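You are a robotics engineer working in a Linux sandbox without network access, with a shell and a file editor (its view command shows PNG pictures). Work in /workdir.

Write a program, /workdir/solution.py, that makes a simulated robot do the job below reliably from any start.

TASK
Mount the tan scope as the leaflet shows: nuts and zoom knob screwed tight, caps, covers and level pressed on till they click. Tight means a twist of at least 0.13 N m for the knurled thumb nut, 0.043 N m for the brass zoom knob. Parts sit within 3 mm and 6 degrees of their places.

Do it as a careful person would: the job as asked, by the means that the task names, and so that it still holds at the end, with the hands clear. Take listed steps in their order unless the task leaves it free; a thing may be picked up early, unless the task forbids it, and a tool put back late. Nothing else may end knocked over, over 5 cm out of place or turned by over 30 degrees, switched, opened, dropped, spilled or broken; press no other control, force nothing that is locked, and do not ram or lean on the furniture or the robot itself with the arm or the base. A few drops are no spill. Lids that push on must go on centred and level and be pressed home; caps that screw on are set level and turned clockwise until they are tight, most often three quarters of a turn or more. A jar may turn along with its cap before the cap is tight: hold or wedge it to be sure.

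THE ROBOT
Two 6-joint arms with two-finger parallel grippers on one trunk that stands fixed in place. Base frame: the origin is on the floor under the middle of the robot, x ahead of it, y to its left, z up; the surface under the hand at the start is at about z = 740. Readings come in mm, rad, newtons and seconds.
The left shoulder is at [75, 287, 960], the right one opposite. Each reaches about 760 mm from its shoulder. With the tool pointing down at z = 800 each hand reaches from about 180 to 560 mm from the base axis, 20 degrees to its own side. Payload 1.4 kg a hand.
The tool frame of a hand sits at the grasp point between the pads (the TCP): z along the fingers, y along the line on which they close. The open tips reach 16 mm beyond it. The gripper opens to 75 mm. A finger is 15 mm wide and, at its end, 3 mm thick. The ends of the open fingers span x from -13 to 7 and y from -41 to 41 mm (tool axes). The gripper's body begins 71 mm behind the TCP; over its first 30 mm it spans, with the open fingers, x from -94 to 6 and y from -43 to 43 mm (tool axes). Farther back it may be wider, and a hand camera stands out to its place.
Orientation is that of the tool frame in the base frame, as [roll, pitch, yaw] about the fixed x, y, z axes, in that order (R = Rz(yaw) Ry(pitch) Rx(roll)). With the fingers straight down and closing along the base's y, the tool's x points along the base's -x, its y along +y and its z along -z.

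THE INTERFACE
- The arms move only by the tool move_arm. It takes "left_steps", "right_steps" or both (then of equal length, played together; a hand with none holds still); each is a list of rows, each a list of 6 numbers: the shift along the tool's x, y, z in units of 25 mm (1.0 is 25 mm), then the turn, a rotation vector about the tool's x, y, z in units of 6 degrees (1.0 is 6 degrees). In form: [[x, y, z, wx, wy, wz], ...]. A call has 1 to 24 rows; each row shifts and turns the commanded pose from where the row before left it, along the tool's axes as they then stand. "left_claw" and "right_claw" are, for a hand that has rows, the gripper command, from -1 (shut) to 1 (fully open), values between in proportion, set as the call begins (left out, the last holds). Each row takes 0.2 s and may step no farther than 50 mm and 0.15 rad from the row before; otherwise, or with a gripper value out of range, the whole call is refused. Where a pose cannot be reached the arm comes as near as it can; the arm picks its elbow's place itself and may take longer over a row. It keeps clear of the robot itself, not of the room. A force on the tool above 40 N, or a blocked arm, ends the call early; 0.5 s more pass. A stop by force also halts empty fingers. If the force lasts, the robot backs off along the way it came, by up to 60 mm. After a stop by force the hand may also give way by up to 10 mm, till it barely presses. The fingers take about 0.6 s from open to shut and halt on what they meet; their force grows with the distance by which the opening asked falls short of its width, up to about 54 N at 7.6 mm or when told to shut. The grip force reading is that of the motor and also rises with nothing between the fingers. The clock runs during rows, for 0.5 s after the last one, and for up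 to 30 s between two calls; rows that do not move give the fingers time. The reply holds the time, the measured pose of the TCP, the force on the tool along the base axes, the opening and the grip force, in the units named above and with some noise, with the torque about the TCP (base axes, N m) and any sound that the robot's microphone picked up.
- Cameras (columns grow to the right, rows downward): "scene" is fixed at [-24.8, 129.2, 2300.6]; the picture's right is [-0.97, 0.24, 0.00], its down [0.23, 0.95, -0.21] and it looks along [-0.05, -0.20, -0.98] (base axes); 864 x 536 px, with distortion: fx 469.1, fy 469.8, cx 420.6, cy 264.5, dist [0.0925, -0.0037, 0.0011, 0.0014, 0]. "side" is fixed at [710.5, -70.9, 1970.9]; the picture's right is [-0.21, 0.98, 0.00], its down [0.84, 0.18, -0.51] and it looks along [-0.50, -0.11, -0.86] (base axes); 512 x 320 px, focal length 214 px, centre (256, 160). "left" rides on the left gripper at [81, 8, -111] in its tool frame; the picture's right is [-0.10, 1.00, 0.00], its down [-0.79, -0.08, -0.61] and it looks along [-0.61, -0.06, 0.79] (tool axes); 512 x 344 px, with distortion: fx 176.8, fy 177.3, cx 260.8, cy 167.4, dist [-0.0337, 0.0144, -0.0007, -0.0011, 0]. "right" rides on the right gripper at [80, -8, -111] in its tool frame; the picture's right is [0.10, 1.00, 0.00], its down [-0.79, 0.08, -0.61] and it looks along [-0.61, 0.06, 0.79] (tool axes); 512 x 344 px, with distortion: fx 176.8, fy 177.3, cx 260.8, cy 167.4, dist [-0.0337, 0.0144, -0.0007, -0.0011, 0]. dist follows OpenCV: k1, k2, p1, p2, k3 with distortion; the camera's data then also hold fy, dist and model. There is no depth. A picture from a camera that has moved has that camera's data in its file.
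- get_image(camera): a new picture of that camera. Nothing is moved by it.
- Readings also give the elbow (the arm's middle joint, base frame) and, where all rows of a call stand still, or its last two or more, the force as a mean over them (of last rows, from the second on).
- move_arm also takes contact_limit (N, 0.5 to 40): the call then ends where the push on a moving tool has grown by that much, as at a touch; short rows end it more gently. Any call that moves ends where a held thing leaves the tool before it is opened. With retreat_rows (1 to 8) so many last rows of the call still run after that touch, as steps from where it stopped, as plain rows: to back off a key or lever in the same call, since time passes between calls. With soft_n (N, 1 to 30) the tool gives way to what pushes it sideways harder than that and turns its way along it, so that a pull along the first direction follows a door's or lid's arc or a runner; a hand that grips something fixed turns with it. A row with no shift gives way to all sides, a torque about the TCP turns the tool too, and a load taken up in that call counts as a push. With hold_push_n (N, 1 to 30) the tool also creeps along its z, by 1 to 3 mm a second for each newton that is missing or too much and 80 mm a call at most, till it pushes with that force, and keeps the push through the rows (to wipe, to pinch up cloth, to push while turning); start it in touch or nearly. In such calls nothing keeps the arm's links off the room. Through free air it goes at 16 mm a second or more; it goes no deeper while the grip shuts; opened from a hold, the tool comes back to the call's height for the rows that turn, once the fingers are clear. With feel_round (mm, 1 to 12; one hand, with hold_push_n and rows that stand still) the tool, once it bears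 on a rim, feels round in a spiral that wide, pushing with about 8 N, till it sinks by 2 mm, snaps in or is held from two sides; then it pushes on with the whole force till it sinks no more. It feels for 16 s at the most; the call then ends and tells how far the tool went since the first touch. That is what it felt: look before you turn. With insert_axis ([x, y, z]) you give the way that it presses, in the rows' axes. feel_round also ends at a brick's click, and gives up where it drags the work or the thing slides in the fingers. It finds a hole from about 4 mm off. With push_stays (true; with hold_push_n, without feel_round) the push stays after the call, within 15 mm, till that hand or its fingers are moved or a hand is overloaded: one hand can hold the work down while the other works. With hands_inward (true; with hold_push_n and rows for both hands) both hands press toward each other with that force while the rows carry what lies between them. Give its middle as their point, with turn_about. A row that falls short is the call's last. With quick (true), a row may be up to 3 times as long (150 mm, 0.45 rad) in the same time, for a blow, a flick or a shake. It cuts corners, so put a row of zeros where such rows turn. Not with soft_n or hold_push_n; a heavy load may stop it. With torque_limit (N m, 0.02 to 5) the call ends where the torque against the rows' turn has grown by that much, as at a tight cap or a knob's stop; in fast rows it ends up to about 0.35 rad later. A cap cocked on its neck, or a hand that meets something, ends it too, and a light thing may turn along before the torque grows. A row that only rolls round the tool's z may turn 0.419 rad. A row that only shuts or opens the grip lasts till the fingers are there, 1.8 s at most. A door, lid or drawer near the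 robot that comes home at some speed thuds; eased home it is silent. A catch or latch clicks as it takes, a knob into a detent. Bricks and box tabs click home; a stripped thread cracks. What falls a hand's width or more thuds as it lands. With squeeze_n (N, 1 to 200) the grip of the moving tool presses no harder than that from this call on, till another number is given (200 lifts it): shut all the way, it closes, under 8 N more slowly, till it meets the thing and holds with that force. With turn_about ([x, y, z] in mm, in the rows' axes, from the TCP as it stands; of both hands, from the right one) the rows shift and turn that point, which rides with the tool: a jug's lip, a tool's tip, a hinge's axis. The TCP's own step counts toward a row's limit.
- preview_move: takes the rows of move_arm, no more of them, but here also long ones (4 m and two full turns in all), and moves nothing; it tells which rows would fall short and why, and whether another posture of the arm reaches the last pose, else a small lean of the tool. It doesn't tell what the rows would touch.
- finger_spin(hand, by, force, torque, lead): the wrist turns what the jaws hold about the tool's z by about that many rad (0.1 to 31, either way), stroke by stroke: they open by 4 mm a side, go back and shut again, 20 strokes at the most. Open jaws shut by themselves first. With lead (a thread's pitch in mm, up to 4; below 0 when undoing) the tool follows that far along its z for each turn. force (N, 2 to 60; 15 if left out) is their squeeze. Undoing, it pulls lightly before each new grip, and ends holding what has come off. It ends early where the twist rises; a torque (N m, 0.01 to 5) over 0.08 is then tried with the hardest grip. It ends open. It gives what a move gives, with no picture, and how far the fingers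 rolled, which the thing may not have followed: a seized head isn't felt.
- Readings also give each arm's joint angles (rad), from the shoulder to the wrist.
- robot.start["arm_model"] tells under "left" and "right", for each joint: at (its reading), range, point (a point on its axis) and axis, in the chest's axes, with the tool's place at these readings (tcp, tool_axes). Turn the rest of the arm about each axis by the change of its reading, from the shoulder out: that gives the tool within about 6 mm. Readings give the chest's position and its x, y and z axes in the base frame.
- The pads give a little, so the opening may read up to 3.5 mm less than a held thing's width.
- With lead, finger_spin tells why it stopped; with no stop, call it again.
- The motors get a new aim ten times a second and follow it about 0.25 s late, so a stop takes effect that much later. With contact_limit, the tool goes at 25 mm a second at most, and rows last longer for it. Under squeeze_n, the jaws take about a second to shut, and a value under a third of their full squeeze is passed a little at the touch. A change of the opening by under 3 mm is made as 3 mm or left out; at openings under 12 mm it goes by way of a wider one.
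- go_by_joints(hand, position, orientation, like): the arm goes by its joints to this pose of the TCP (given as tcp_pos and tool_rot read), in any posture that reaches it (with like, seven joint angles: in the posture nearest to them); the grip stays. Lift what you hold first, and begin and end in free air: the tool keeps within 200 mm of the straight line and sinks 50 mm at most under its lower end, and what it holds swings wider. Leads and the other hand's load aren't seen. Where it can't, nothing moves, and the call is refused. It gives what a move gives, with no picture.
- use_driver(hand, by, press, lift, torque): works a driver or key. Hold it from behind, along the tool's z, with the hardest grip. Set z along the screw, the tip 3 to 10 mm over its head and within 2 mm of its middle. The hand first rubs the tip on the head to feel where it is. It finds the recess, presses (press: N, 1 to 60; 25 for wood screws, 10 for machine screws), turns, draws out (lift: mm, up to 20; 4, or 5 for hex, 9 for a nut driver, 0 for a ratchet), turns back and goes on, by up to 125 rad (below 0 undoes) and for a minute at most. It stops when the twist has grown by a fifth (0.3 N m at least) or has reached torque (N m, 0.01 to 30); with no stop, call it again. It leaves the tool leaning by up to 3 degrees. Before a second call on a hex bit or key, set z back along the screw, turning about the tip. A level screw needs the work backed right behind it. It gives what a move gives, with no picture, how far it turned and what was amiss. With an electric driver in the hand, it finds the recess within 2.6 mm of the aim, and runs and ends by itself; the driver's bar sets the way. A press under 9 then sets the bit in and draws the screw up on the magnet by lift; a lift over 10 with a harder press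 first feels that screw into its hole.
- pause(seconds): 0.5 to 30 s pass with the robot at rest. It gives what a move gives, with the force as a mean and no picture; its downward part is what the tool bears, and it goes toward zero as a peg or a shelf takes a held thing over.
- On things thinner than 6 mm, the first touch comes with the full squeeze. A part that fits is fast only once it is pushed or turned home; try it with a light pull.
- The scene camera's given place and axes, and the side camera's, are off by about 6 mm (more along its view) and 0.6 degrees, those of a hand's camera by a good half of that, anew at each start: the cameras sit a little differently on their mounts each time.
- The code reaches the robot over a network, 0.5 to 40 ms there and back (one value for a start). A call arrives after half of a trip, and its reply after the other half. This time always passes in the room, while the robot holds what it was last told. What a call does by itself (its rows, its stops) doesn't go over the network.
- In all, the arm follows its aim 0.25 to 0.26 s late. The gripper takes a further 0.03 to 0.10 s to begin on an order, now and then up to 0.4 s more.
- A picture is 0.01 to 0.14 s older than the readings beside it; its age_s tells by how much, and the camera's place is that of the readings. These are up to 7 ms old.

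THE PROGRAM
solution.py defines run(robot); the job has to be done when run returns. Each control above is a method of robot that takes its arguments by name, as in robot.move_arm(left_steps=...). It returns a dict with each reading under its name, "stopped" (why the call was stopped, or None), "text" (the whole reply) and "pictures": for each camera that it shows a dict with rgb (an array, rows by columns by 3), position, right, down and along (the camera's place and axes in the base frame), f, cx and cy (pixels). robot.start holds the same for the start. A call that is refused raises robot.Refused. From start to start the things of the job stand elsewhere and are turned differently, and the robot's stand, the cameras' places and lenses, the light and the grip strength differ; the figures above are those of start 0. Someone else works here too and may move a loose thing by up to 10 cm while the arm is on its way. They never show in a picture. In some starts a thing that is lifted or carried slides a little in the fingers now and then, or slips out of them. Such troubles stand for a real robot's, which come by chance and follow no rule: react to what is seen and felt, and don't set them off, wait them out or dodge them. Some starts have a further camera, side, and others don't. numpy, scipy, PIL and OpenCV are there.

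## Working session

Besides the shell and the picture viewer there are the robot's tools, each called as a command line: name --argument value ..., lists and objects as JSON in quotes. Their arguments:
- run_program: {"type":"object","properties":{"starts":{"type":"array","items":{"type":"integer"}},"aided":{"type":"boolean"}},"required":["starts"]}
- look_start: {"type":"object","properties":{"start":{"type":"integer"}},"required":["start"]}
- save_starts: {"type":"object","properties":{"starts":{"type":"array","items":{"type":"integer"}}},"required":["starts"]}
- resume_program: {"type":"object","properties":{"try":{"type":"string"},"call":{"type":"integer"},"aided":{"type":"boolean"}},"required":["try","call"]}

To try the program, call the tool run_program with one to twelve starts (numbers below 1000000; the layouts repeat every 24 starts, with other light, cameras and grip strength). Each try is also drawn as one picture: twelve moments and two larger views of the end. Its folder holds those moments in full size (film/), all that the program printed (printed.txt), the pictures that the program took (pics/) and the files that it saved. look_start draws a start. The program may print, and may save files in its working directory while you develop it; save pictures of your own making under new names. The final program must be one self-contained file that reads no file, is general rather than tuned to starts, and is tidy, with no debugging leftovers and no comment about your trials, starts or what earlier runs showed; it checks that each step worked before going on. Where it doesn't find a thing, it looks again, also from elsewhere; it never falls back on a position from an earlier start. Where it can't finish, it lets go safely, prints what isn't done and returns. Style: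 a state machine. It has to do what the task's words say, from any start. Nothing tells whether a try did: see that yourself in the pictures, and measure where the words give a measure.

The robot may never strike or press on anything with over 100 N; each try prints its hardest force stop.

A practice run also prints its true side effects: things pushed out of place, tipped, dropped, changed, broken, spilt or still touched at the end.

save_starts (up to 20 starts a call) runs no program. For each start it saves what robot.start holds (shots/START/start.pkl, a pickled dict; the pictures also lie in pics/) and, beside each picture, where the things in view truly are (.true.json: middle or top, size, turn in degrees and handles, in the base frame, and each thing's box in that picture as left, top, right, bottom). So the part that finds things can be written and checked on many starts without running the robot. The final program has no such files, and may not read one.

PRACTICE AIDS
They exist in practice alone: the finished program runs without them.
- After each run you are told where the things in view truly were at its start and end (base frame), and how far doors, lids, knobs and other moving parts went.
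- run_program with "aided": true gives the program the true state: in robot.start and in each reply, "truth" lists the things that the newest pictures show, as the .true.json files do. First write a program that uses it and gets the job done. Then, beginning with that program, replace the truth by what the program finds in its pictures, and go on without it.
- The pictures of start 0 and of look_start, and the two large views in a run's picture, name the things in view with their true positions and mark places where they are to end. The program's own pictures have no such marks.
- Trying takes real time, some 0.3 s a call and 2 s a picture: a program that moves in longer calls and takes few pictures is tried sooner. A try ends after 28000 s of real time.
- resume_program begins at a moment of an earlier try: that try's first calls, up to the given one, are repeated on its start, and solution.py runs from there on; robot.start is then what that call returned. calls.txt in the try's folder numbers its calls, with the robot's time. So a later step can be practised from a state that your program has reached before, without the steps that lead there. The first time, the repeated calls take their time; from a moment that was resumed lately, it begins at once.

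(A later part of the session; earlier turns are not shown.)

```bash
cd /workdir; cat src/f_belief.py src/g_arm.py
```

```text
# ---------------------------------------------------------------------------
# What is known of the scene: a tree of frames with one Kalman filter over their errors
# ---------------------------------------------------------------------------

def carried_to(point):
    """Takes a twist about the base's origin to the same motion about the point."""
    matrix = np.eye(6)
    matrix[:3, 3:] = np.cross(np.eye(3), point).T
    return matrix


def both(rotation):
    return np.kron(np.eye(2), rotation[:3, :3])


class Belief:
    """The covariance of all frames' errors; corrections go straight into the frames."""

    def __init__(self):
        self.cover = np.zeros((0, 0))
        self.frames = []

    def enrol(self, frame, spread):
        slot = slice(len(self.cover), len(self.cover) + len(spread))
        self.cover = np.pad(self.cover, (0, len(spread)))
        self.cover[slot, slot] = np.diag(spread ** 2)
        self.frames.append(frame)
        return slot

    def rewrite(self, slot, rows):
        """The errors in the slot become these combinations of all present errors."""
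        self.cover[slot] = rows @ self.cover
        self.cover[:, slot] = self.cover @ rows.T

    def learn(self, rows, information, pull):
        """Takes in a measurement of 'rows' times the errors, given in information form."""
        cross = self.cover @ rows.T
        gain = cross @ np.linalg.inv(np.eye(len(rows)) + information @ rows @ cross)
        self.cover = self.cover - gain @ information @ cross.T
        self.cover = (self.cover + self.cover.T) / 2
        correction = gain @ pull
        for frame in self.frames:
            frame.correct(correction[frame.slot])


class Frame:
    """A pose in its parent's frame; its error is a twist along the parent's axes."""

    def __init__(self, belief, parent, local, spread):
        self.belief, self.parent, self.local = belief, parent, local
        self.slot = belief.enrol(self, spread)

    @property
    def pose(self):
        return self.parent.pose @ self.local if self.parent else self.local

    def correct(self, twist):
        self.local = nudged(self.local, twist)

    def own_motion(self):
        return carried_to(-self.pose[:3, 3]) @ both(self.parent.pose if self.parent else np.eye(4))

    def motion(self):
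        """This frame's twist about the base's origin for each error."""
        rows = self.parent.motion() if self.parent else np.zeros((6, len(self.belief.cover)))
        rows[:, self.slot] += self.own_motion()
        return rows

    def motion_against(self, other):
        """This frame's twist about its own origin, along the other's axes, for each error."""
        return both(other.pose).T @ carried_to(self.pose[:3, 3]) @ (self.motion() - other.motion())

    def doubt_against(self, other):
        rows = self.motion_against(other)
        return rows @ self.belief.cover @ rows.T

    def loosen(self, spread):
        self.belief.cover[self.slot, self.slot] += np.diag(spread ** 2)

    def forget(self, keep, spread):
        """Scales the error down, by one factor or one for each part, and adds fresh doubt."""
        rows = np.zeros((6, len(self.belief.cover)))
        rows[:, self.slot] = np.eye(6) * keep
        self.belief.rewrite(self.slot, rows)
        self.loosen(spread)

    def set(self, parent, local, spread):
        self.parent, self.local = parent, local
        self.forget(0.0, spread)

    def hand_to(self, parent):
        """From now on the frame moves with another parent."""
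        rows = self.motion_against(parent)
        self.local = inverse(parent.pose) @ self.pose
        self.parent = parent
        self.belief.rewrite(self.slot, rows)


class Body(Frame):
    """A frame with a shape. It takes part in the scene once it has been found."""

    def __init__(self, belief, kind, parent=None, spread=None):
        super().__init__(belief, parent, pose(), spreads(0, 0) if spread is None else spread)
        self.kind = kind
        self.found = spread is not None

    @property
    def mesh(self):
        return SHAPES[self.kind]


class Linkage:
    """Where an arm's links truly are: each joint has an offset, some backlash and some sag."""

    SPREAD = DEG * np.r_[[1.8] * 6, 0.12, 0, 0, 0, 0.1, 0.1, 0, 0.06, 0.08, 0.2, 0.2, 0]
    EXPECTED = DEG * np.r_[[0.0] * 6, 0.2, 0, 0, 0, 0.05, 0.05, 0, 0.08, 0.08, 0.1, 0.1, 0]

    def __init__(self, belief, side):
        self.belief, self.side = belief, side
        self.slot = belief.enrol(self, self.SPREAD)
        self.values = self.EXPECTED.copy()
        self.lag, self.load = np.zeros(6), 0.0
        self.joints = self.reading = self.pose = None

    def lag_at(self, joints):
        """On which side of its backlash each joint will be after a steady move to these angles."""
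        return np.clip(self.lag + (joints - self.joints) / np.maximum(self.values[6:12], 0.08 * DEG), -1, 1)

    def causes(self, joints, lag):
        torques = gravity_torques(*chain(self.side, joints), self.load)
        return np.c_[np.eye(6), -np.diag(lag), np.diag(torques)]

    def follow(self, joints, reading):
        if self.joints is not None:
            self.lag = self.lag_at(joints)
        self.joints, self.reading = joints, reading
        self.effects = self.causes(joints, self.lag)
        self.residue = inverse(forward(self.side, joints)) @ reading
        self.correct(0.0)

    def correct(self, change):
        self.values = self.values + change
        self.true_joints = self.joints + self.effects @ self.values
        tool, self.points, self.axes = chain(self.side, self.true_joints)
        self.pose = tool @ self.residue

    def motion(self):
        rows = np.zeros((6, len(self.belief.cover)))
        rows[:, self.slot] = np.r_[np.cross(self.points, self.axes).T, self.axes.T] @ self.effects
        return rows

    def joints_for(self, links):
        """The joint readings at which the last link truly has this pose; may be a stack."""
        true = solve(self.side, links @ inverse(self.residue))
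        if true.ndim > 1:
            return true - self.values[:6]
        lag = np.clip(self.lag + (true - self.true_joints) / (0.06 * DEG), -1, 1)
        return true - self.causes(true, lag) @ self.values


# ---------------------------------------------------------------------------
# One arm: its readings, its moves and its fingers
# ---------------------------------------------------------------------------

WIDEST = 75.0
SCOPE_WEIGHT = 0.55
PLAY = spreads(1.2, 0.25)
STILL = [0.0] * 6


class Trouble(Exception):
    """A step went wrong in a way that looking again may mend."""


def reading_of(reply, side):
    return pose(reply[side + "_tcp_pos"], Rotation.from_euler("xyz", reply[side + "_tool_rot"]).as_matrix())


class Hand(Frame):
    """The tool frame: the last link and a little play that changes as the arm moves."""

    kind, found, opening = "hand", True, WIDEST

    @property
    def mesh(self):
        return hand_shape(round(self.opening, 1))


class Arm:
    def __init__(self, robot, belief, side, heard):
        self.robot, self.side, self.heard = robot, side, heard
        self.sign = 1 if side == "left" else -1
        self.links = Linkage(belief, side)
        self.hand = Hand(belief, self.links, pose(), PLAY)
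        self.command = reading_of(robot.start, side)
        self.mount = inverse(self.command) @ Picture(robot.start["pictures"][side]).given
        self.camera = Frame(belief, self.hand, self.mount, spreads((3, 2.5, 4), 0.3))
        self.held = self.held_width = self.gain = None
        self.trim, self.mishaps = np.zeros(6), []
        self.links.follow(joints_from_reading(side, robot.start[side + "_joint angles"]), self.command)
        self.take(robot.start)

    @property
    def tool(self):
        return self.hand.pose

    def follow(self, joints, reading):
        keep = math.exp(-travel_between(self.links.reading, reading) / 300)
        lag = self.links.lag
        self.links.follow(joints, reading)
        self.hand.correct(-(1 - keep) * twist_between(pose(), self.hand.local))
        self.hand.forget(keep, PLAY * math.sqrt(1.005 - keep ** 2 + 0.02 * abs(lag - self.links.lag)[0]))

    def take(self, reply):
        """Takes in the readings after a call."""
        self.follow(joints_from_reading(self.side, reply[self.side + "_joint angles"]), reading_of(reply, self.side))
        self.hand.opening = reply[self.side + "_gripper_width"]
        text = reply.get("text", "")
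        self.stopped, self.fell_short = reply.get("stopped"), "short by" in text
        self.heard += [line for line in text.splitlines() if line.startswith("heard")]

    def picture(self):
        """A new picture. Its camera's place tells whether the arm has crept since the last readings."""
        picture = Picture(self.robot.get_image(camera=self.side)["pictures"][self.side])
        reading, links = picture.given @ inverse(self.mount), self.links
        if travel_between(links.reading, reading) > 0.6:
            self.follow(solve(self.side, reading @ inverse(links.residue)), reading)
        return picture

    def joints_for(self, tools):
        return self.links.joints_for(tools @ inverse(self.hand.local))

    def tool_at(self, joints):
        return self.reading_at(joints + self.links.effects @ self.links.values) @ self.hand.local

    def balls_at(self, tools, opening):
        return Balls(self.side, self.joints_for(tools), opening)

    def shyness(self, tools):
        """A cost for tool poses near those where something has just gone wrong."""
        return sum(5 * np.exp(-(travel_between(tools, mishap) / 60) ** 2) for mishap in self.mishaps)

    def reading_at(self, joints):
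        return forward(self.side, joints) @ self.links.residue

    def command_for(self, tool, force=(0, 0, 0)):
        """The command under which the soft joints hold the tool at a pose while it pushes with a force."""
        joints = self.joints_for(tool)
        _, points, axes = chain(self.side, joints)
        bend = np.cross(axes, tool[:3, 3] - points) @ force / STIFFNESS
        return nudged(self.reading_at(joints + bend), self.trim)

    def send(self, rows, opening=None, **options):
        options[self.side + "_steps"] = rows
        if opening is not None:
            options[self.side + "_claw"] = float(np.clip(2 * opening / WIDEST - 1, -1, 1))
        self.take(self.robot.move_arm(**options))

    def drive(self, commands, rest=0, step=45.0, **options):
        """Takes the commanded pose through these poses, a row or more each; False if the move was stopped."""
        rows = []
        for command in commands:
            start, twist = self.command, twist_between(self.command, command)
            count = math.ceil(max(norm(twist[:3]) / step, norm(twist[3:]) / (0.4 if "quick" in options else 0.14), 0.1))
            for share in np.arange(1, count + 1) / count:
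                move = inverse(self.command) @ nudged(start, share * twist)
                rows.append(np.r_[move[:3, 3] / 25, rotvec(move) / (6 * DEG)].tolist())
                self.command = nudged(start, share * twist)
        rows += [STILL] * rest
        for part in np.array_split(rows, math.ceil(len(rows) / 24)):
            self.send(part.tolist(), **options)
            if self.stopped or self.fell_short:
                self.command = self.links.reading
                return False
        return True

    def glide(self, tool, step=10.0, gain=1.0, **options):
        """Moves the tool straight to a pose, 'step' millimetres a row at most."""
        twist = gain * twist_between(self.links.reading, self.reading_at(self.joints_for(tool)))
        count = max(math.ceil(norm(twist[:3]) / step), math.ceil(norm(twist[3:]) / (step / 100)), 1)
        return self.drive([nudged(self.command, twist * k / count) for k in range(1, count + 1)], **options)

    def miss(self, tool):
        twist = twist_between(self.tool, tool)
        return math.hypot(norm(twist[:3]), 25 * norm(twist[3:]))

    def settle(self, tool, within=1.0, tries=4):
        """The joints stick and slip, so the last millimetre takes several cautious steps."""
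        for _ in range(tries):
            miss = self.miss(tool)
            if miss < within or norm(self.command[:3, 3] - self.links.reading[:3, 3]) > 14:
                break
            self.glide(tool, 6.0, max(0.55, 1 - 1 / miss))
        if self.miss(tool) < 4:
            self.trim = twist_between(self.links.reading, self.command)
        return self.miss(tool)

    def sweep(self, path, **options):
        """Follows a finely sampled joint path, easing in and out."""
        commands = [self.command] + [self.reading_at(joints) for joints in path[1:]]
        steps = [twist_between(a, b) for a, b in zip(commands, commands[1:])]
        length = np.r_[0, np.cumsum([max(norm(step[:3]) / 42, norm(step[3:]) / 0.13) for step in steps])]
        count = math.ceil(length[-1] + 2)
        speeds = np.minimum(np.minimum(np.arange(1, count + 1) / 2, np.arange(count, 0, -1) / 3), 1)
        rows = []
        for mark in np.cumsum(speeds) / speeds.sum() * length[-1]:
            k = min(np.searchsorted(length, mark), len(steps)) - 1
            rows.append(nudged(commands[k], steps[k] * (mark - length[k]) / max(length[k + 1] - length[k], 1e-9)))
        arrived = self.drive(rows, rest=1, **options)
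        # After a stop the command is known only roughly, and every rest in free air tells a little about it.
        self.command = nudged(self.command, 0.25 * twist_between(self.command, self.links.reading))
        return arrived

    def fingers(self, opening, **options):
        self.send([STILL], opening=opening, **options)
        return self.hand.opening

    def pick_up(self, part, grip):
        """The shut pads centre the part and square it, unless it was far askew;
        along them it stays where it was seen."""
        part.hand_to(self.hand)
        ideal = inverse(grip.local)
        seen, point = part.mesh.nearest_spin(part.local, ideal), apply(ideal, grip.point)
        slip, tilt = (apply(seen, grip.point) - point) * (1, 0, 1), twist_between(ideal, seen)[3:]
        askew = (tilt - np.clip(tilt, -5 * DEG, 5 * DEG)) * (0.7, 0, 0.7)
        part.local = pose(point + slip, turn(askew + Y * tilt)) @ pose(-point) @ ideal
        squareness = (0.4, 2, 0.4) if part.mesh.round else (1.2, 2, 1.2)
        part.forget(np.array([1, 0, 1, 0, 1, 0]), spreads((0.6, 0.2, 0.6), squareness + np.abs(askew) / DEG))
        self.held, self.held_width = part, self.hand.opening
        self.links.load = SCOPE_WEIGHT if part.kind == "scope" else 0.0

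    def part_with(self):
        self.held, self.links.load = None, 0.0

    def grips(self):
        return self.hand.opening > max(self.held_width - 6, 2)
```

```bash
cd /workdir; cat dev/wrap.py dev/f.sh dev/mk.sh dev/c1.py dev/all.py dev/sub.py; sed -n 1,60p dev/harness.py
```

```text
# dev wrapper: logs everything the job does
RESUME=None
def HOOK(j): pass
def sid(): return int(os.getcwd().split('start')[-1].split('_')[0])
CTX={}
def truth_near(w,part):
    rec=w.arms[0].robot; T=rec.truth or []
    B=[t for t in T if t['name']=='green work board']
    if B: CTX['B']=np.array([*B[0]['centre'][:2],752.]); CTX['Byaw']=B[0]['yaw']
    if 'B' not in CTX or not T: return ''
    c=apply(w.on_board(part),part.mesh.centre)
    ts=sorted([t for t in T if TN.get(t['name'])==part.kind or part.kind=='jig' and 'jig' in t['name']],key=lambda t:norm(np.array(t['centre'])-CTX['B']-c))
    return 'bel %s'%c.round(1)+(' true %s y%d t%d'%((np.array(ts[0]['centre'])-CTX['B']).astype(int),ts[0]['yaw'],ts[0]['tilt']) if ts else '')
def wrap(cls,name,after=None,before=None):
    f=getattr(cls,name) if cls else globals()[name]
    @functools.wraps(f)
    def g(*a,**k):
        b=before(*a,**k) if before else None; t=time.process_time(); r=f(*a,**k)
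        if after: after(r,b,time.process_time()-t,*a,**k)
        return r
    if cls: setattr(cls,name,g)
    else: globals()[name]=g
def a_look(view,T0,dt,w,arm,watch=(),picture=None):
    n=arm.robot.n
    log('   look',n,arm.side,tw(twist_between(T0,inverse(w.board.pose)@arm.tool)),fitstr(view.fits),'jig',tw(twist_between(pose(),w.jig.local)),'%.1fs'%dt)
    if arm.held: log('    held',tw(twist_between(inverse(CTX['job'].move.grip.local),arm.held.local)),truth_near(w,arm.held))
    open(f'v_{n:04d}_{arm.side}.pkl','wb').write(dumps(([(b.kind,inverse(arm.camera.pose)@b.pose) for b in w.bodies()],[a.hand.opening for a in w.arms],arm.gain)))
wrap(World,'look',a_look,lambda w,arm,*a,**k:inverse(w.board.pose)@arm.tool)
def a_send(r,b,dt,arm,rows,opening=None,**k):
    extra=[l for l in arm.robot.last['text'].split('\n') if l and not l.startswith(('left','right','time_s','chest','stopped'))]
    if arm.stopped or extra: log('   !',arm.robot.n,arm.side,(arm.stopped or '')[:110],extra)
    if opening is not None and len(rows)<3: log('   fingers',arm.robot.n,opening,'->',arm.hand.opening,arm.robot.last[arm.side+'_gripper_force'])
wrap(Arm,'send',a_send)
def force(arm): return np.array(arm.robot.last[arm.side+'_contact_force'])
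def a_settle(r,n,dt,arm,tool,*a): log('   settle %.1f in %d'%(r,arm.robot.n-n),'trim',tw(arm.trim))
wrap(Arm,'settle',a_settle,lambda arm,*a:arm.robot.n)
def a_cmd(r,b,dt,d,h,f=0):
    e=twist_between(d.tool(h),d.arm.tool)
    log('   cmd',d.arm.robot.n,'h %.1f f %d'%(h,f),'off',d.offset.round(1),'rot',(e[3:]/DEG).round(1),'F',(force(d.arm)@d.host.pose[:3,:3]@d.axes).round(0),truth_near(d.world,d.part))
wrap(Descent,'command',a_cmd)
wrap(Descent,'enter',lambda r,b,dt,d,step,drop:log('  ENTER',step.name,r,'aim',b,'h %.1f'%d.height),lambda d,*a:d.offset_at(d.line)[:2].round(1))
def a_stroke(r,b,dt,t,firm,look): log('   stroke',t.arm.robot.n,'firm' if firm else '','stop' if r[0] else '','%.0f'%r[1],'sum %.2f'%(t.turned/360),'off',tw(twist_between(t.tool(t.yaw),t.arm.tool)),truth_near(t.world,t.part))
wrap(Turning,'stroke',a_stroke)
wrap(Turning,'__init__',lambda r,b,dt,t,*a:log('  turning',t.arm.side,t.first,t.last,'lean %.0f'%angle_between(t.grip.local[:3,2],-Z),'%.1fs'%dt))
def sg(s): return '%s %s tilt %.0f q%.2f s%.2f m%.0f%s'%(s.kind,apply(s.local,SHAPES[s.kind].centre).round(),angle_between(s.local[:3,2],Z),s.quality,s.share,s.merit,'*'*int(s.convincing))
def a_judge(r,b,dt,s,*a):
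    if CTX.get('conf'): log('    judge',sg(s))
wrap(Sighting,'__init__',a_judge)
def a_conf(r,b,dt,w,view,part): CTX['conf']=0; log('  confirm',part.kind,r,part.found,truth_near(w,part),'%.1fs'%dt)
wrap(None,'confirm',a_conf,lambda *a:CTX.update(conf=1))
def a_disc(r,parts,dt,w,views):
    log('  discover',len(views),r,[p.kind for p in parts if not p.found],'%.1fs'%dt,'|',audit(w,alltruth(sid())) if len(parts)>11 else [truth_near(w,p) for p in parts if p.found])
wrap(None,'discover',a_disc,lambda w,v:w.missing())
def a_vant(r,b,dt,w,arms,pts,*a,**k): log('   vantage',r and (r[0].side,r[1][:3,3].round(),r[1][:3,2]),'%.1fs'%dt)
wrap(None,'vantage',a_vant)
def a_bp(r,b,dt,w,arm,*a): log('  brace_pose',arm.side,None if r is None else (apply(inverse(w.jig.pose),r[:3,3]).round(),r[:3,2],r[:3,0]),'%.1fs'%dt)
wrap(None,'brace_pose',a_bp)
def a_bear(r,b,dt,br): log('  braced',tw(twist_between(br.tool(0),br.arm.tool)),'F',force(br.arm))
wrap(Brace,'bear_down',a_bear)
def a_route(r,b,dt,w,arm,*a):
    if dt>1: log('   route %.1fs'%dt,len(r))
wrap(None,'route',a_route)
def a_choose(r,b,dt,j):
    if r.__name__=='approach':
        m=j.move; log('  plan',j.part.kind,j.world.on_board(j.part)[:3,3].round(),m.arm.side,type(m.site).__name__,'cost %.1f (%.1f %.1f %.1f)'%(m.cost,m.grip.cost,m.take.cost,m.leave.cost),'w',m.grip.width,'take z,x',m.take.tool[:3,2],m.take.tool[:3,0],'leave',m.leave.tool[:3,2],m.leave.tool[:3,0],'%.1fs'%dt)
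wrap(Job,'choose',a_choose)
def a_rel(r,b,dt,j):
    p=j.part; log('  released',p.kind,truth_near(j.world,p))
wrap(Job,'release',a_rel)
def a_isat(r,b,dt,j,p,frame): log('  is_at',p.kind,r,apply(inverse(frame),p.pose[:3,3]).round(1),'%.1f'%p.mesh.turn_between(p.pose,frame))
wrap(Job,'is_at',a_isat)
def a_tight(r,b,dt,j):
    s=j.todo[0]; p=j.mounted[s]; log('  tightened',apply(inverse(j.seat_of(s)),p.pose[:3,3]).round(1),truth_near(j.world,p))
wrap(Job,'tighten',a_tight)
def state_logger(name):
    f=getattr(Job,name)
    @functools.wraps(f)
    def g(j):
        CTX['state']=name; rec=j.robot; log('STATE',name,j.todo[0].name if j.todo else '-','call',rec.n,'t %.0f'%rec.t,'cpu %.0f'%time.process_time())
        if name in('choose','carry','tighten','assist','insert','inspect','search','recover'): save(j,name)
        try: return f(j)
        except Exception as e:
            log('TROUBLE' if isinstance(e,Trouble) else 'CRASH '+traceback.format_exc(),name,e); raise
    setattr(Job,name,g)
for _n in 'find_board search choose approach grasp set_aside carry assist insert release tighten inspect recover finish'.split():
    if hasattr(Job,_n): state_logger(_n)
class _P(_P):
    def persistent_id(s,o):
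        if isinstance(o,Step): return ('step',STEPS.index(o))
        if isinstance(o,Rec): return ('rec',)
        if isinstance(o,(Mesh,)): return next((('mesh',k) for k,m in SHAPES.items() if m is o),None)
        return super().persistent_id(o)
    def reducer_override(s,o):
        if isinstance(o,Site):
            d=dict(vars(o)); d['leasts']={}; d['stances']={}; return (object.__new__,(type(o),),d)
        return NotImplemented
class _U(_U):
    def persistent_load(s,p):
        if isinstance(p,str): return globals()[p]
        return STEPS[p[1]] if p[0]=='step' else SHAPES[p[1]] if p[0]=='mesh' else CTX.get('rec')
def save(j,name): open(f'ck_{j.robot.n:04d}_{name}.pkl','wb').write(dumps(j))
def load_ck(run,n):
    f=sorted(glob.glob(f'/workdir/runs/{run}*/ck_{n:04d}_*.pkl'))[0]
    return loads(open(f,'rb').read()),f.split(f'ck_{n:04d}_')[1][:-4]
def run(robot):
    if RESUME:
        CTX['rec']=rec=Rec(robot,RESUME[1]); rec.last=robot.start; j,state=load_ck(*RESUME); CTX['job']=j
        j.run(getattr(j,HOOK(j) or state))
    else:
        rec=Rec(robot); CTX['job']=j=Job(rec); j.run()
    log('END',[s.name for s in j.todo],'t %.0f'%rec.t,'calls',rec.n,'cpu %.0f'%time.process_time())
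    log('RSS',__import__('resource').getrusage(0).ru_maxrss//1024)
#!/bin/bash
# f.sh RUN from to [width] [filter]
awk -v a=$2 -v b=$3 '/^ +(cmd|look|!|fingers|stroke) /{c=$2} /^STATE/{for(i=1;i<=NF;i++) if($i=="call") c=$(i+1)} c>=a && c<=b' /workdir/runs/$1/log.txt | sed -E 's/ (stands|board|knob|plain strap|red strap):[0-9.]+\/[0-9]+//g; s/array//g; s/ +/ /g; s/\[ /[/g; s/ \]/]/g' | grep -E "${5:-.}" | cut -c1-${4:-190}
#!/bin/bash
# mk.sh experiment.py : build solution.py from src + harness + experiment
cd /workdir; cat src/?_*.py dev/harness.py "$@" > solution.py; python3 -c "import ast;ast.parse(open('/workdir/solution.py').read())"
exec(open('/workdir/dev/all.py').read())
run,a,b=sys.argv[1],int(sys.argv[2]),int(sys.argv[3])
for n,name,kw,d in calls(run):
    if a<=n<=b and name!='get_image' and name!='start':
        s='left' if 'left_steps' in kw or kw.get('hand')=='left' else 'right'
        print(n,name,s,len(kw.get(s+'_steps',[])),{k:v for k,v in kw.items() if 'steps' not in k},'t',d['time_s'],np.array(d[s+'_tcp_pos']),'F',np.array(d[s+'_contact_force']),'T',np.array(d[s+'_torque']),'w',d[s+'_gripper_width'],d[s+'_gripper_force'],d['stopped'] or '',[l for l in d['text'].split('\n') if l and not l.startswith(('left','right','time_s','chest','stopped'))])
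import glob
for _f in sorted(glob.glob('/workdir/src/['+__import__('os').environ.get('SRC','a-z')+']_*.py'))+['/workdir/dev/harness.py']: exec(compile(open(_f).read(),_f,'exec'))
def sub(f,a,b,n=1):
    f='/workdir/'+f; s=open(f).read(); assert s.count(a)==n,(f,a,s.count(a)); open(f,'w').write(s.replace(a,b))
# development harness: logging, checkpoints, truth helpers
import pickle, sys, time, os, json, glob, traceback
np.set_printoptions(precision=2, suppress=True, linewidth=200)
LOGF=None
def log(*a):
    global LOGF
    if LOGF is None: LOGF=open('log.txt','a')
    print(*a,file=LOGF,flush=True)
class Rec:
    "wraps the robot: counts and stores calls"
    def __init__(s,robot,n=0): s.r=robot; s.start=robot.start; s.Refused=robot.Refused; s.n=n; s.truth=robot.start.get('truth'); s.f=open('calls.pkl','ab'); s.t=robot.start.get('time_s',0); s.put('start',{},robot.start)
    def put(s,name,kw,d):
        d=dict(d)
        if name=='start' and 'pictures' in d: d['pictures']={k:v for k,v in d['pictures'].items() if k in('left','right')}
        elif d.get('pictures'): d['pictures']={k:{a:b for a,b in v.items() if a!='rgb'} for k,v in d['pictures'].items()}
        pickle.dump((s.n,name,kw,d),s.f); s.f.flush()
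    def __getattr__(s,name):
        if name.startswith('__'): raise AttributeError(name)
        def call(**kw):
            s.n+=1; d=getattr(s.r,name)(**kw); s.put(name,kw,d); s.t=d.get('time_s',s.t)
            if d.get('truth'): s.truth=d['truth']
            if 'time_s' in d: s.last=d
            return d
        return call
    def __reduce__(s): return (int,(s.n,))
def calls(run):
    f=open(glob.glob(f'/workdir/runs/{run}*/calls.pkl')[0],'rb'); out=[]
    while True:
        try: out.append(pickle.load(f))
        except EOFError: return out
import io
class _P(pickle.Pickler):
    def persistent_id(s,o):
        if isinstance(o,type) and o.__name__ in globals() and globals()[o.__name__] is o and o.__module__==__name__: return o.__name__
class _U(pickle.Unpickler):
    def persistent_load(s,p): return globals()[p]
def dumps(o): b=io.BytesIO(); _P(b).dump(o); return b.getvalue()
def loads(b): return _U(io.BytesIO(b)).load()
def checkpoint(rec,obj,tag):
    open(f'ck_{tag}.pkl','wb').write(dumps((rec.n,obj))); log('CK',tag,'call',rec.n,'t',rec.t)
def restore(robot,run,tag):
    n,obj=loads(open(glob.glob(f'/workdir/runs/{run}*/ck_{tag}.pkl')[0],'rb').read())
    rec=Rec(robot,n); w=getattr(obj,'world',obj)
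    for a in w.arms: a.robot=rec
    return rec,obj
TN={'tan scope':'scope','plain ring strap':'plain strap','ring strap with red seat':'red strap','knurled thumb nut':'nut','red spirit level':'level','brass zoom knob':'knob','large turret cap':'large cap','small turret cap':'small cap','big lens cover':'big cover','small lens cover':'small cover'}
def alltruth(start):
    seen={}
    for f in glob.glob(f'/workdir/shots/{start%24}/pics/*.true.json'):
        for t in json.load(open(f))['things']: seen[(t['name'],tuple(t['centre']))]=t
    return [seen[k] for k in sorted(seen)]
def truth_pose(t):
    n,c,yaw=TN.get(t['name']),np.array(t['centre']),t['yaw']
    if n=='scope': return pose([c[0]+.3,c[1]+.3,786.4])
    if n in('plain strap','red strap','level') and t['tilt']>60: return pose(c,rot(Z,yaw+90)@rot(X,90))@pose(-SHAPES[n].centre)
    if n=='large cap' and t['tilt']>60: return pose(c,rot(Z,yaw)@rot(X,90))
    if n=='plain strap': return pose(c-[0,0,10],rot(Z,yaw+90))
    if n=='red strap': return pose(c-[0,0,13.3],rot(Z,yaw+90))
    if n=='level': return pose(c-[0,0,9.3],rot(Z,yaw+90))
    if n in('knob','large cap'): return pose(c)
```

```bash
cd /workdir; cat src/c_shapes.py; cp -r src bak/src_4
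```

```text
# ---------------------------------------------------------------------------
# The things of the job. The board's frame has its origin on the board's top
# under the middle of the jig; a part goes onto its seat along its own -z.
# ---------------------------------------------------------------------------

BOARD_HALF = np.array([155.0, 430.0])
BOARD_THICKNESS = 12.0
BOARD_RIM = np.array([(x * BOARD_HALF[0], y * BOARD_HALF[1], 0) for side in (-1, 1) for along in np.linspace(-1, 1, 300)
                      for x, y in ((side, along), (along, side))])
PLATE_HALF, PLATE_TOP = (45.0, 100.0), 13.8
AXIS_HEIGHT = 60.0
SADDLE_TOP = 59.3
STUD_X, STUD_Y, STUD_TOP = 29.0, 52.0, 75.0
EAR = 6.9
SEAT_TOP = 27.0
BOSS_Y, BOSS_TOP = 92.4, 29.3
ALONG_Y = rot(X, -90)
ROUND = 36


def span(middle, half):
    return middle - half, middle + half


def spot(radius, x, y, z):
    """The dark mouth of a hole."""
    return rod(radius, z - 0.3, z + 0.05, "hole", 16).at((x, y, 0))


def board_shape():
    xs, ys = span(0, BOARD_HALF[0]), span(0, BOARD_HALF[1])
    return Mesh([block(xs, ys, (-BOARD_THICKNESS, -0.1), "wood", quiet=True),
                 block(xs, ys, (-0.2, 0), "green"),
                 block((-152, -136.3), (-416.7, -305.3), (-0.1, 0.1), "label")])


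def stands_shape():
    """The pegs, blocks and cradle that the parts are laid out on."""
    solids = [rod(2.1, 0, 11.7, "wood", 10).at((x, y, 0)) for x in (-70.4, -10.1) for y in (-230.4, -285.4)]
    solids += [block(span(-20, 11.8), span(-370, 11.8), (0, 14), "wood"),
               block(span(101.2, 14.6), span(-371.2, 8.7), (0, 12), "wood"),
               block(span(110, 17), span(215, 11.5), (0, 16), "wood", quiet=True)]
    for place, yaw, offset in (((-74, -164, 0), 0, 19.3), ((-59, 364, 0), 0, 18), ((-70, 281, 0), 90, 14)):
        solids += [block(span(x, 3.5), span(0, 11), (0, 5), "wood", quiet=True).at(place, rot(Z, yaw))
                   for x in (-offset, offset)]
    fork = [(-23.4, 0), (23.4, 0), (23.4, 30.3), (15.3, 30.3), (15.3, 19), (-15.3, 19), (-15.3, 30.3), (-23.4, 30.3)]
    solids += [prism(fork, *span(y, 7.8), "wood", quiet=True).at((110, 0, 0)) for y in (153.4, 273.7)]
    return Mesh(solids)


def jig_shape():
    solids = [block(span(0, PLATE_HALF[0]), span(0, PLATE_HALF[1]), (0, PLATE_TOP), "plate"),
              block((-43, -25), (-70, 0), (13.7, 13.9), "label"),
              block(span(0, 10.5), span(0, 84), (PLATE_TOP, 22), "steel", quiet=True),
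              block(span(0, 16.8), span(0, 63.7), (18.3, 39.6), "black")]
    dip = math.asin((AXIS_HEIGHT - SADDLE_TOP) / 15.2)
    saddle = ([(-36, 37), (36, 37), (36, SADDLE_TOP)] + arc(15.2, -dip, dip - math.pi, AXIS_HEIGHT)
              + [(-36, SADDLE_TOP)])
    for y in (-STUD_Y, STUD_Y):
        solids.append(prism(saddle, *span(y, 9.9), "black"))
        solids += [rod(2.4, SADDLE_TOP, STUD_TOP, "steel", 12).at((x, y, 0)) for x in (-STUD_X, STUD_X)]
    return Mesh(solids)


def scope_shape():
    outline = [((0, -154), "hole"), ((23, -154), "hole"), ((23, -161.8), "black"), ((25.7, -161.8), "black"),
               ((25.7, -151.6), "tan"), ((25.7, -120.7), "tan"), ((15, -77.9), "tan"), ((15, 72.1), "tan"),
               ((20.9, 80.9), "tan"), ((20.9, 84.3), "black"), ((22.3, 84.3), "black"), ((22.3, 100.4), "black"),
               ((20.9, 100.4), "tan"), ((20.9, 151.9), "black"), ((20.9, 162.2), "black"),
               ((17.5, 162.2), "hole"), ((17.5, 156), "hole"), ((0, 156), "hole")]
    points, materials = zip(*outline)
    return Mesh([lathe(points, materials, 28).at(rotation=ALONG_Y),
                 block(span(0, 18.2), span(0, 19.4), span(0, 17.8), "tan"),
                 rod(11, 17.8, 32.6, "brass"),
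                 rod(8.8, 18.2, 30.2, "brass").at(rotation=rot(Y, -90)),
                 rod(5.6, 21, BOSS_TOP, "tan", 16).at((0, BOSS_Y, 0)),
                 spot(2.2, 0, BOSS_Y, BOSS_TOP)])


def strap_shape(with_seat):
    inner, outer = math.asin(0.5 / 15.4), math.asin((EAR + 0.5) / 20.6)
    outline = ([(-35.8, 0)] + arc(15.4, math.pi - inner, inner, -0.5) + [(35.8, 0), (35.8, EAR)]
               + arc(20.6, outer, math.pi - outer, -0.5) + [(-35.8, EAR)])
    solids = [prism(outline, -9.8, 9.8, "black")] + [spot(2.7, x, 0, EAR) for x in (-STUD_X, STUD_X)]
    if with_seat:
        solids += [block(span(0, 10.8), span(0, 9.8), (19, SEAT_TOP), "red"), spot(3.5, 0, 0, SEAT_TOP)]
    return Mesh(solids, 2)


def nut_shape():
    profile = [(0, -14.4), (2.5, -14.5), (5.4, -14.5), (5.4, 3), (10.2, 3), (10.2, 14.5), (0, 14.5)]
    return Mesh([lathe(profile, ["hole"] + ["steel"] * 5, 20)], ROUND, swell=0.8)


def knob_shape():
    profile = [(0, -17), (1.9, -17), (1.9, -8), (4.6, -8), (4.6, 0), (7, 0), (7, 17), (0, 17)]
    return Mesh([lathe(profile, ["steel"] * 2 + ["brass"] * 5, 20)], ROUND)


def level_shape():
    return Mesh([block(span(0, 14.6), span(0, 7.6), (8, 19.7), "red"),
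                 block(span(0, 11), span(0, 3.3), (18.7, 20.1), "lime"),
                 rod(3, 0, 8, "black", 12)], 2)


def cup_shape(radius, height, bore, material):
    top = height / 2
    return Mesh([lathe([(0, top - 2.5), (bore, top - 2.5), (bore, -top), (radius, -top), (radius, top), (0, top)],
                       material, 28)], ROUND)


# Sections of one finger: z, x from and to, y from and to, counted from the pad.
FINGER = [(-58, -92, 6, 2, 24), (-42, -55, 6, 1.6, 20), (-11.3, -28.4, 6, 0.7, 7.3), (14.7, -5.6, 6, -0.1, 2.6)]
PALM = (-94, 7), (-65, 65), (-200, -55)


@functools.lru_cache(maxsize=8)
def hand_shape(opening):
    half = opening / 2
    return Mesh([loft([(z, a, b, half + c, half + d) for z, a, b, c, d in FINGER], "finger"),
                 loft([(z, a, b, -half - d, -half - c) for z, a, b, c, d in FINGER], "finger"),
                 block(*PALM, "finger", quiet=True)])


# How many times more room than a fingertip each of the hand's hulls should have.
HULL_MARGINS = np.array([1.5, 1.5, 1.5, 1.5, 1, 1, 2.5, 2.5, 2.5, 2.5])


@functools.lru_cache(maxsize=None)
def hand_hulls(narrow, wide):
    """The room that the fingers sweep between two openings; the palm, the wrist and the camera on its stalk."""
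    rings = [box_corners((a, b), (narrow / 2 + c, wide / 2 + d), [z]) for z, a, b, c, d in FINGER]
    fingers = [Hull(np.vstack(pair) * (1, side, 1)) for pair in zip(rings, rings[1:]) for side in (1, -1)]
    camera = [(x, y, z) for x, z in ((70, -118), (93, -100), (110, -123), (87, -142)) for y in (-26, 26)]
    return fingers + [Hull(box_corners(PALM[0], PALM[1], (-100, -55))),
                      Hull(box_corners((-100, 12), (-56, 56), (-215, -100))),
                      Hull(camera), Hull(box_corners((0, 85), (-22, 22), (-150, -108)))]


SHAPES = {
    "table": Mesh([block((-260, 700), (-900, 900), (-32, -BOARD_THICKNESS), "table", quiet=True)]),
    "board": board_shape(),
    "stands": stands_shape(),
    "jig": jig_shape(),
    "scope": scope_shape(),
    "red strap": strap_shape(True),
    "plain strap": strap_shape(False),
    "nut": nut_shape(),
    "knob": knob_shape(),
    "large cap": cup_shape(16.9, 20, 12, "black"),
    "small cap": cup_shape(14, 19.4, 9.5, "black"),
    "big cover": cup_shape(29, 17.4, 26, "orange"),
    "small cover": cup_shape(23.6, 17.4, 21, "orange"),
    "level": level_shape(),
}
```

```bash
cd /workdir; grep -n "pop" runs/026_start*/log.txt | cut -c1-120; dev/f.sh 026_start3 0 9999 150 'ENTER|TROUBLE|END' | tail -30
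```

```text
runs/026_start11/log.txt:1073:   ! 958 left  ['heard: pop']
runs/026_start3/log.txt:1467:   ! 1400 left  ['heard: pop']
runs/026_start3/log.txt:1653:   ! 1588 right  ['heard: pop']
runs/026_start4/log.txt:1075:   ! 1006 left  ['heard: pop']
 ENTER scope False aim [0. 0.] h 22.7
 ENTER scope False aim [0. -0.] h 24.4
 ENTER scope True aim [0. 0.] h 0.2
 ENTER red strap True aim [0. 0.] h 9.7
 ENTER plain strap True aim [0. 0.] h 9.3
 ENTER far right nut True aim [0. 0.] h 4.9
 ENTER far left nut True aim [-0. -0.] h 4.6
 ENTER near right nut False aim [0. 0.] h 12.6
 ENTER near right nut False aim [0. 0.] h 14.1
 ENTER near right nut False aim [0. 0.] h 11.9
 ENTER near right nut False aim [-0.6 0.5] h 13.7
 ENTER near right nut False aim [0.1 -1.1] h 16.4
 ENTER near right nut False aim [0.8 1.] h 12.0
 ENTER near right nut False aim [-1.5 -0.3] h 13.8
 ENTER near right nut False aim [1.4 -0.9] h 15.2
 ENTER near right nut False aim [-0.5 1.8] h 14.1
 ENTER near right nut True aim [-0.9 -1.8] h 4.7
 ENTER near left nut True aim [0. 0.] h 4.9
 ENTER zoom knob False aim [0. 0.] h 10.5
 ENTER zoom knob False aim [0. 0.] h 9.2
 ENTER zoom knob False aim [-0. 0.] h 12.5
 ENTER zoom knob True aim [-0.6 0.5] h 3.2
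 ENTER large cap True aim [-0. 0.] h -0.4
 ENTER small cap True aim [0. 0.] h -1.3
 ENTER big cover True aim [-0. 0.] h -1.4
 ENTER small cover False aim [-0. -0.] h 18.6
 ENTER small cover True aim [-0. -0.] h -2.4
 ENTER level True aim [0. 0.] h 1.2
END [] t 1996 calls 1600 cpu 142
```

```bash
cd /workdir; dev/f.sh 026_start3 1385 1408 150 'cmd|!|fingers|ENTER|released' ; dev/f.sh 026_start3 1575 1596 150 'cmd|!|fingers|ENTER|released'
```

```text
 cmd 1388 h 14.0 f 0 off [0.2 0. 13.7] rot [0.2 0.2 -0.] F [1. 2. 3.] bel [-44.1 2.3 60.7] true [-45 2 60] y-91 t91
 cmd 1389 h 11.7 f 0 off [-0.2 1.2 13.1] rot [0.3 0.2 0.] F [1. 2. 3.] bel [-43.4 3.5 60.3] true [-44 3 60] y-91 t91
 cmd 1390 h 9.4 f 0 off [0.2 0.3 10.] rot [0. -0.1 0.] F [0. 1. 2.] bel [-40.3 2.6 60.7] true [-41 2 60] y-91 t91
 cmd 1391 h 7.0 f 0 off [-0.2 0.6 9.2] rot [0.1 0.4 -0.] F [-0. 2. 2.] bel [-39.6 2.9 60.4] true [-40 2 60] y-91 t91
 cmd 1392 h 4.7 f 0 off [-0.9 0.7 7.5] rot [0. 0.5 -0.] F [-1. 2. 2.] bel [-37.8 3. 59.6] true [-39 2 59] y-91 t91
 cmd 1393 h 2.4 f 0 off [-0.7 0.5 5.9] rot [0. 0.7 -0.1] F [-1. 4. 4.] bel [-36.2 2.8 59.8] true [-37 2 59] y-91 t90
 cmd 1394 h 0.0 f 0 off [-0.6 0.9 3.6] rot [0.1 0.7 -0.] F [-1. 1. 3.] bel [-34. 3.2 60.] true [-35 2 59] y-91 t90
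 cmd 1395 h -2.3 f 0 off [-0.6 1. 2.9] rot [0. 1.1 -0.2] F [-1. 2. 3.] bel [-33.3 3.3 60.] true [-34 2 59] y-91 t90
 cmd 1396 h 1.9 f 7 off [0.9 2.2 -2.2] rot [0.4 -0.7 0.1] F [-6. -0. 1.] bel [-28.1 4.4 61.6] true [-31 2 59] y-91 t92
 cmd 1397 h -2.0 f 10 off [1.4 1.4 -3.7] rot [0.6 -0.3 -0.2] F [-6. 3. 9.] bel [-26.6 3.6 62.] true [-30 2 60] y-91 t91
 cmd 1398 h -2.0 f 13 off [1.7 1.5 -4.4] rot [0.8 -0.3 -0.4] F [-4. 1. 6.] bel [-26. 3.7 62.4] true [-30 2 60] y-91 t91
 ! 1399 left ['heard: snap']
 cmd 1399 h -2.0 f 16 off [2.3 1.7 -5.7] rot [0.8 -0.4 -0.2] F [-8. 2. 12.] bel [-24.7 3.9 63.] true [-29 2 60] y-91 t91
 ! 1400 left ['heard: pop']
 cmd 1400 h -6.7 f 0 off [0.2 0.9 -1.3] rot [0.2 1.2 -0.3] F [-2. 0. 2.] bel [-29.1 3.2 60.8] true [-30 2 60] y-90 t89
 ENTER small cap True aim [0. 0.] h -1.3
 fingers 1401 41.0 -> 40.6 0.1
 released small cap bel [-30. 2.5 60.6] true [-30 2 59] y-91 t89
 cmd 1578 h 10.1 f 0 off [0.1 0.9 11.2] rot [0.1 0.1 -0.1] F [-0. -1. -1.] bel [-0.8 -50.8 100.6] true [0 -52 100] y90 t0
 cmd 1579 h 7.7 f 0 off [-1.6 -0. 6.9] rot [-0.1 0.2 -0.1] F [-5. -4. -0.] bel [-2.5 -51.7 96.3] true [-2 -53 96] y90 t0
 cmd 1580 h 5.2 f 0 off [-0.2 0.9 6.4] rot [0.2 -0. -0.1] F [0. -1. 0.] bel [-1.1 -50.9 95.8] true [0 -52 95] y90 t1
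 cmd 1581 h 2.8 f 0 off [-0.4 0.6 3.8] rot [0.1 0.1 0.] F [4. 2. 1.] bel [-1.3 -51.1 93.2] true [0 -52 93] y90 t0
 cmd 1582 h 0.3 f 0 off [-0.3 0.6 1.5] rot [0.1 -0. 0.] F [2. 1. 3.] bel [-1.3 -51.1 90.9] true [0 -52 91] y90 t0
 cmd 1583 h -2.1 f 0 off [0.2 -0. 1.1] rot [0.1 -0. -0.1] F [3. 3. 6.] bel [-0.7 -51.8 90.5] true [0 -52 91] y90 t1
 cmd 1584 h -4.6 f 0 off [-0.3 0.1 0.1] rot [0.3 -0.1 -0.1] F [-5. -4. 6.] bel [-1.3 -51.6 89.5] true [0 -52 91] y90 t1
 cmd 1585 h -7.0 f 0 off [-0.6 0.7 -0.1] rot [0.3 -0.1 -0.] F [3. 0. 12.] bel [-1.6 -51.1 89.3] true [0 -52 91] y90 t1
 cmd 1586 h -1.1 f 7 off [-0.2 -0.3 -0.3] rot [-0. 0.2 -0.1] F [-3. -2. 10.] bel [-1.1 -52. 89.1] true [0 -52 91] y90 t1
 ! 1587 right ['heard: snap']
 cmd 1587 h -1.3 f 10 off [-0. -0.6 -1.6] rot [-0.1 0.1 -0.2] F [-3. -3. 12.] bel [-0.9 -52.3 87.8] true [0 -53 90] y90 t1
 ! 1588 right ['heard: pop']
 cmd 1588 h -2.6 f 0 off [0.4 -0.1 1.2] rot [0.5 -0.3 -0.2] F [4. 4. 6.] bel [-0.5 -51.8 90.6] true [0 -52 91] y90 t1
 ENTER level True aim [0. 0.] h 1.2
 fingers 1589 28.2 -> 27.8 0.0
 released level bel [-0.7 -51.6 89.4] true [0 -52 91] y90 t0
```

```bash
cd /workdir; for s in 0 1 2 3 4 5 6 7 8 9 10 11; do echo -n "$s: "; grep ENTER runs/026_start$s/log.txt | awk '{n=$2" "$3; if($3=="True"||$3=="False") n=$2; if($0~/False/) f++; else {printf "%s:%d ", substr($2,1,1) substr($3,1,2), f; f=0}}'; echo; done; dev/f.sh 026_start3 0 9999 130 'stroke|turning|tightened' | head -40
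```

```text
0: sTr:1 rst:0 
1: sTr:0 rst:0 pst:0 fri:0 fle:0 nri:0 nle:0 zkn:0 lca:0 sca:0 bco:1 sco:0 lTr:0 
2: sTr:0 rst:0 pst:0 fri:1 fle:0 nri:0 nle:0 zkn:0 lca:0 sca:0 bco:1 sco:2 lTr:0 
3: sTr:2 rst:0 pst:0 fri:0 fle:0 nri:9 nle:0 zkn:3 lca:0 sca:0 bco:0 sco:1 lTr:0 
4: sTr:0 rst:0 pst:0 fri:0 fle:0 nri:0 nle:0 zkn:1 lca:0 sca:0 bco:0 sco:0 
5: sTr:0 rst:0 pst:0 fri:0 fle:0 nri:0 nle:3 zkn:0 lca:0 sca:0 bco:0 sco:0 lTr:0 
6: sTr:0 rst:0 pst:0 fri:0 fle:0 nri:0 nle:9 zkn:0 lca:0 sca:0 bco:2 sco:0 lTr:0 
7: sTr:0 rst:0 pst:0 fri:0 fle:0 nri:0 nle:0 zkn:0 lca:0 sca:0 bco:7 sco:1 lTr:0 
8: sTr:0 rst:0 pst:0 fri:0 fle:0 nri:0 nle:3 zkn:2 lca:0 
9: sTr:0 rst:0 
10: sTr:0 rst:0 pst:0 fri:0 fle:0 nri:0 nle:0 zkn:0 lca:0 sca:0 bco:0 sco:0 lTr:0 
11: sTr:0 rst:0 pst:0 fri:0 fle:0 nri:0 nle:1 zkn:0 lca:0 sca:0 bco:2 sco:1 lTr:0 
 turning left 400.0 320.0 lean 10 0.1s
 stroke 276 79 sum 0.22 off [1.1 -0.6 0.3|-0.2 -0.1 -0.2] bel [29.3 -51. 85.5] true [29 -52 85] y108 t0
 stroke 280 80 sum 0.44 off [-0.2 0.2 0.4|0.0 0.1 -0.2] bel [29.3 -51. 85.3] true [29 -52 85] y29 t0
 stroke 284 79 sum 0.66 off [0.5 -0.1 0.5|0.0 0.3 -0.3] bel [29.3 -51. 85.1] true [29 -52 85] y-50 t0
 stroke 289 79 sum 0.88 off [1.3 -1.1 0.6|0.1 0.1 -0.2] bel [28.5 -51.1 85.] true [29 -52 85] y-130 t0
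 stroke 293 80 sum 1.10 off [0.3 0.5 0.5|0.2 0.1 -0.3] bel [28.5 -51.1 84.8] true [29 -52 84] y152 t0
 stroke 297 79 sum 1.32 off [0.2 0.9 -0.2|0.1 0.2 -0.4] bel [28.5 -51.1 84.6] true [29 -52 84] y72 t0
 stroke 301 79 sum 1.54 off [-0.1 0.4 1.3|-0.1 0.1 -0.3] bel [28.5 -51.1 84.4] true [29 -52 84] y-7 t0
 stroke 309 79 sum 1.76 off [0.9 -1.1 -0.8|0.0 0.3 -0.3] bel [28.2 -51.1 84.3] true [29 -52 84] y-86 t0
 stroke 314 79 sum 1.99 off [-0.4 -0.5 -1.0|0.0 -0.2 -0.3] bel [28.2 -51.1 84.1] true [29 -52 84] y-165 t0
 stroke 318 79 sum 2.21 off [0.9 -0.1 0.3|-0.1 0.1 -0.3] bel [28.2 -51.1 83.9] true [29 -52 83] y116 t0
 stroke 324 80 sum 2.43 off [0.1 -0.4 -0.8|-0.1 -0.1 -0.3] bel [28.2 -51.1 83.7] true [29 -52 83] y36 t0
 stroke 329 79 sum 2.65 off [-0.6 0.2 -0.5|0.1 0.2 -0.3] bel [28.3 -51. 83.6] true [29 -52 83] y-44 t0
 stroke 335 80 sum 2.87 off [1.0 -0.7 -0.5|-0.1 0.1 -0.2] bel [28.3 -51. 83.4] true [29 -52 83] y-123 t0
 stroke 339 80 sum 3.09 off [0.1 -0.2 -1.8|-0.0 -0.0 -0.0] bel [28.3 -51. 83.2] true [29 -52 83] y157 t0
 stroke 344 79 sum 3.31 off [0.3 0.1 -0.4|-0.0 -0.0 -0.4] bel [28.3 -51. 83.] true [29 -52 83] y78 t0
 stroke 350 80 sum 3.53 off [0.5 -1.7 -0.4|-0.2 -0.0 -0.2] bel [28.1 -51. 82.9] true [29 -52 82] y-1 t0
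 stroke 354 79 sum 3.75 off [0.4 -0.0 0.1|-0.2 -0.0 -0.2] bel [28.1 -51. 82.7] true [29 -52 82] y-81 t0
 stroke 358 79 sum 3.97 off [-0.6 -0.6 -0.4|-0.1 0.1 -0.3] bel [28.1 -51. 82.5] true [29 -52 82] y-160 t0
 stroke 362 79 sum 4.19 off [0.4 0.1 0.9|-0.1 0.1 -0.2] bel [28.1 -51. 82.3] true [29 -52 82] y122 t0
 stroke 367 79 sum 4.41 off [0.5 -1.0 -0.3|0.3 -0.1 -0.2] bel [28.2 -51.1 82.2] true [29 -52 82] y42 t0
 stroke 371 79 sum 4.63 off [-0.5 0.4 -0.2|0.1 0.1 -0.5] bel [28.2 -51.1 82.] true [29 -52 82] y-37 t0
 stroke 376 79 sum 4.85 off [1.3 -0.8 -0.4|-0.4 -0.0 -0.3] bel [28.2 -51.1 81.8] true [29 -52 81] y-116 t0
 stroke 380 79 sum 5.07 off [0.3 0.0 0.5|-0.1 -0.0 -0.2] bel [28.2 -51.1 81.6] true [29 -52 81] y164 t0
 stroke 385 79 sum 5.29 off [0.1 -0.9 -0.3|0.2 0.2 -0.2] bel [28.2 -51.1 81.5] true [29 -52 81] y85 t0
 stroke 389 79 sum 5.51 off [0.8 0.1 1.3|-0.4 -0.1 -0.4] bel [28.2 -51.1 81.3] true [29 -52 81] y5 t0
 stroke 393 80 sum 5.74 off [0.1 -1.7 2.7|-0.5 0.2 -0.1] bel [28.2 -51.1 81.1] true [29 -52 81] y-75 t0
 stroke 397 79 sum 5.96 off [1.1 -1.0 0.8|-0.5 0.1 -0.4] bel [28.2 -51.1 81.] true [29 -52 80] y-153 t0
 stroke 402 stop 29 sum 6.04 off [0.7 -0.3 -1.2|0.0 -0.3 0.1] bel [28.1 -51.1 81.] true [29 -52 80] y177 t0
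 stroke 409 firm stop 22 sum 6.10 off [0.5 -0.3 -0.7|0.1 -0.0 -0.0] bel [28.7 -51. 81.] true [29 -52 80] y162 t0
 stroke 415 firm stop 3 sum 6.11 off [0.4 0.3 0.4|0.1 -0.1 0.2] bel [28.9 -50.9 81.] true [29 -52 80] y159 t0
 stroke 420 firm stop 0 sum 6.11 off [-0.4 -0.4 -0.7|-0.0 0.4 0.0] bel [28.9 -50.9 81.] true [29 -52 80] y158 t0
 tightened [-0. -0.1 -1.] bel [29.2 -51.1 80.] true [29 -52 80] y158 t0
 turning left 440.0 240.0 lean 0 0.1s
 stroke 499 199 sum 0.55 off [-0.8 -0.3 -0.3|-0.1 0.0 -0.3] bel [29.4 52.9 85.2] true [29 52 85] y-34 t0
 stroke 503 200 sum 1.11 off [0.3 -1.5 0.3|-0.1 0.0 -0.5] bel [29.4 52.9 84.8] true [29 52 84] y127 t0
 stroke 507 200 sum 1.66 off [-1.1 -0.8 -0.5|-0.6 -0.1 -0.4] bel [29.4 52.9 84.3] true [30 52 84] y-73 t0
 stroke 513 200 sum 2.22 off [-0.1 0.8 0.1|-0.1 0.5 0.1] bel [29. 52.8 83.9] true [30 52 83] y87 t0
 stroke 517 200 sum 2.77 off [-0.7 0.2 -0.3|-0.0 0.2 -0.3] bel [29. 52.8 83.4] true [30 52 83] y-110 t0
 stroke 524 200 sum 3.33 off [-1.5 0.8 -1.5|-0.1 0.1 -0.3] bel [29. 52.8 83.] true [30 52 83] y49 t0
```

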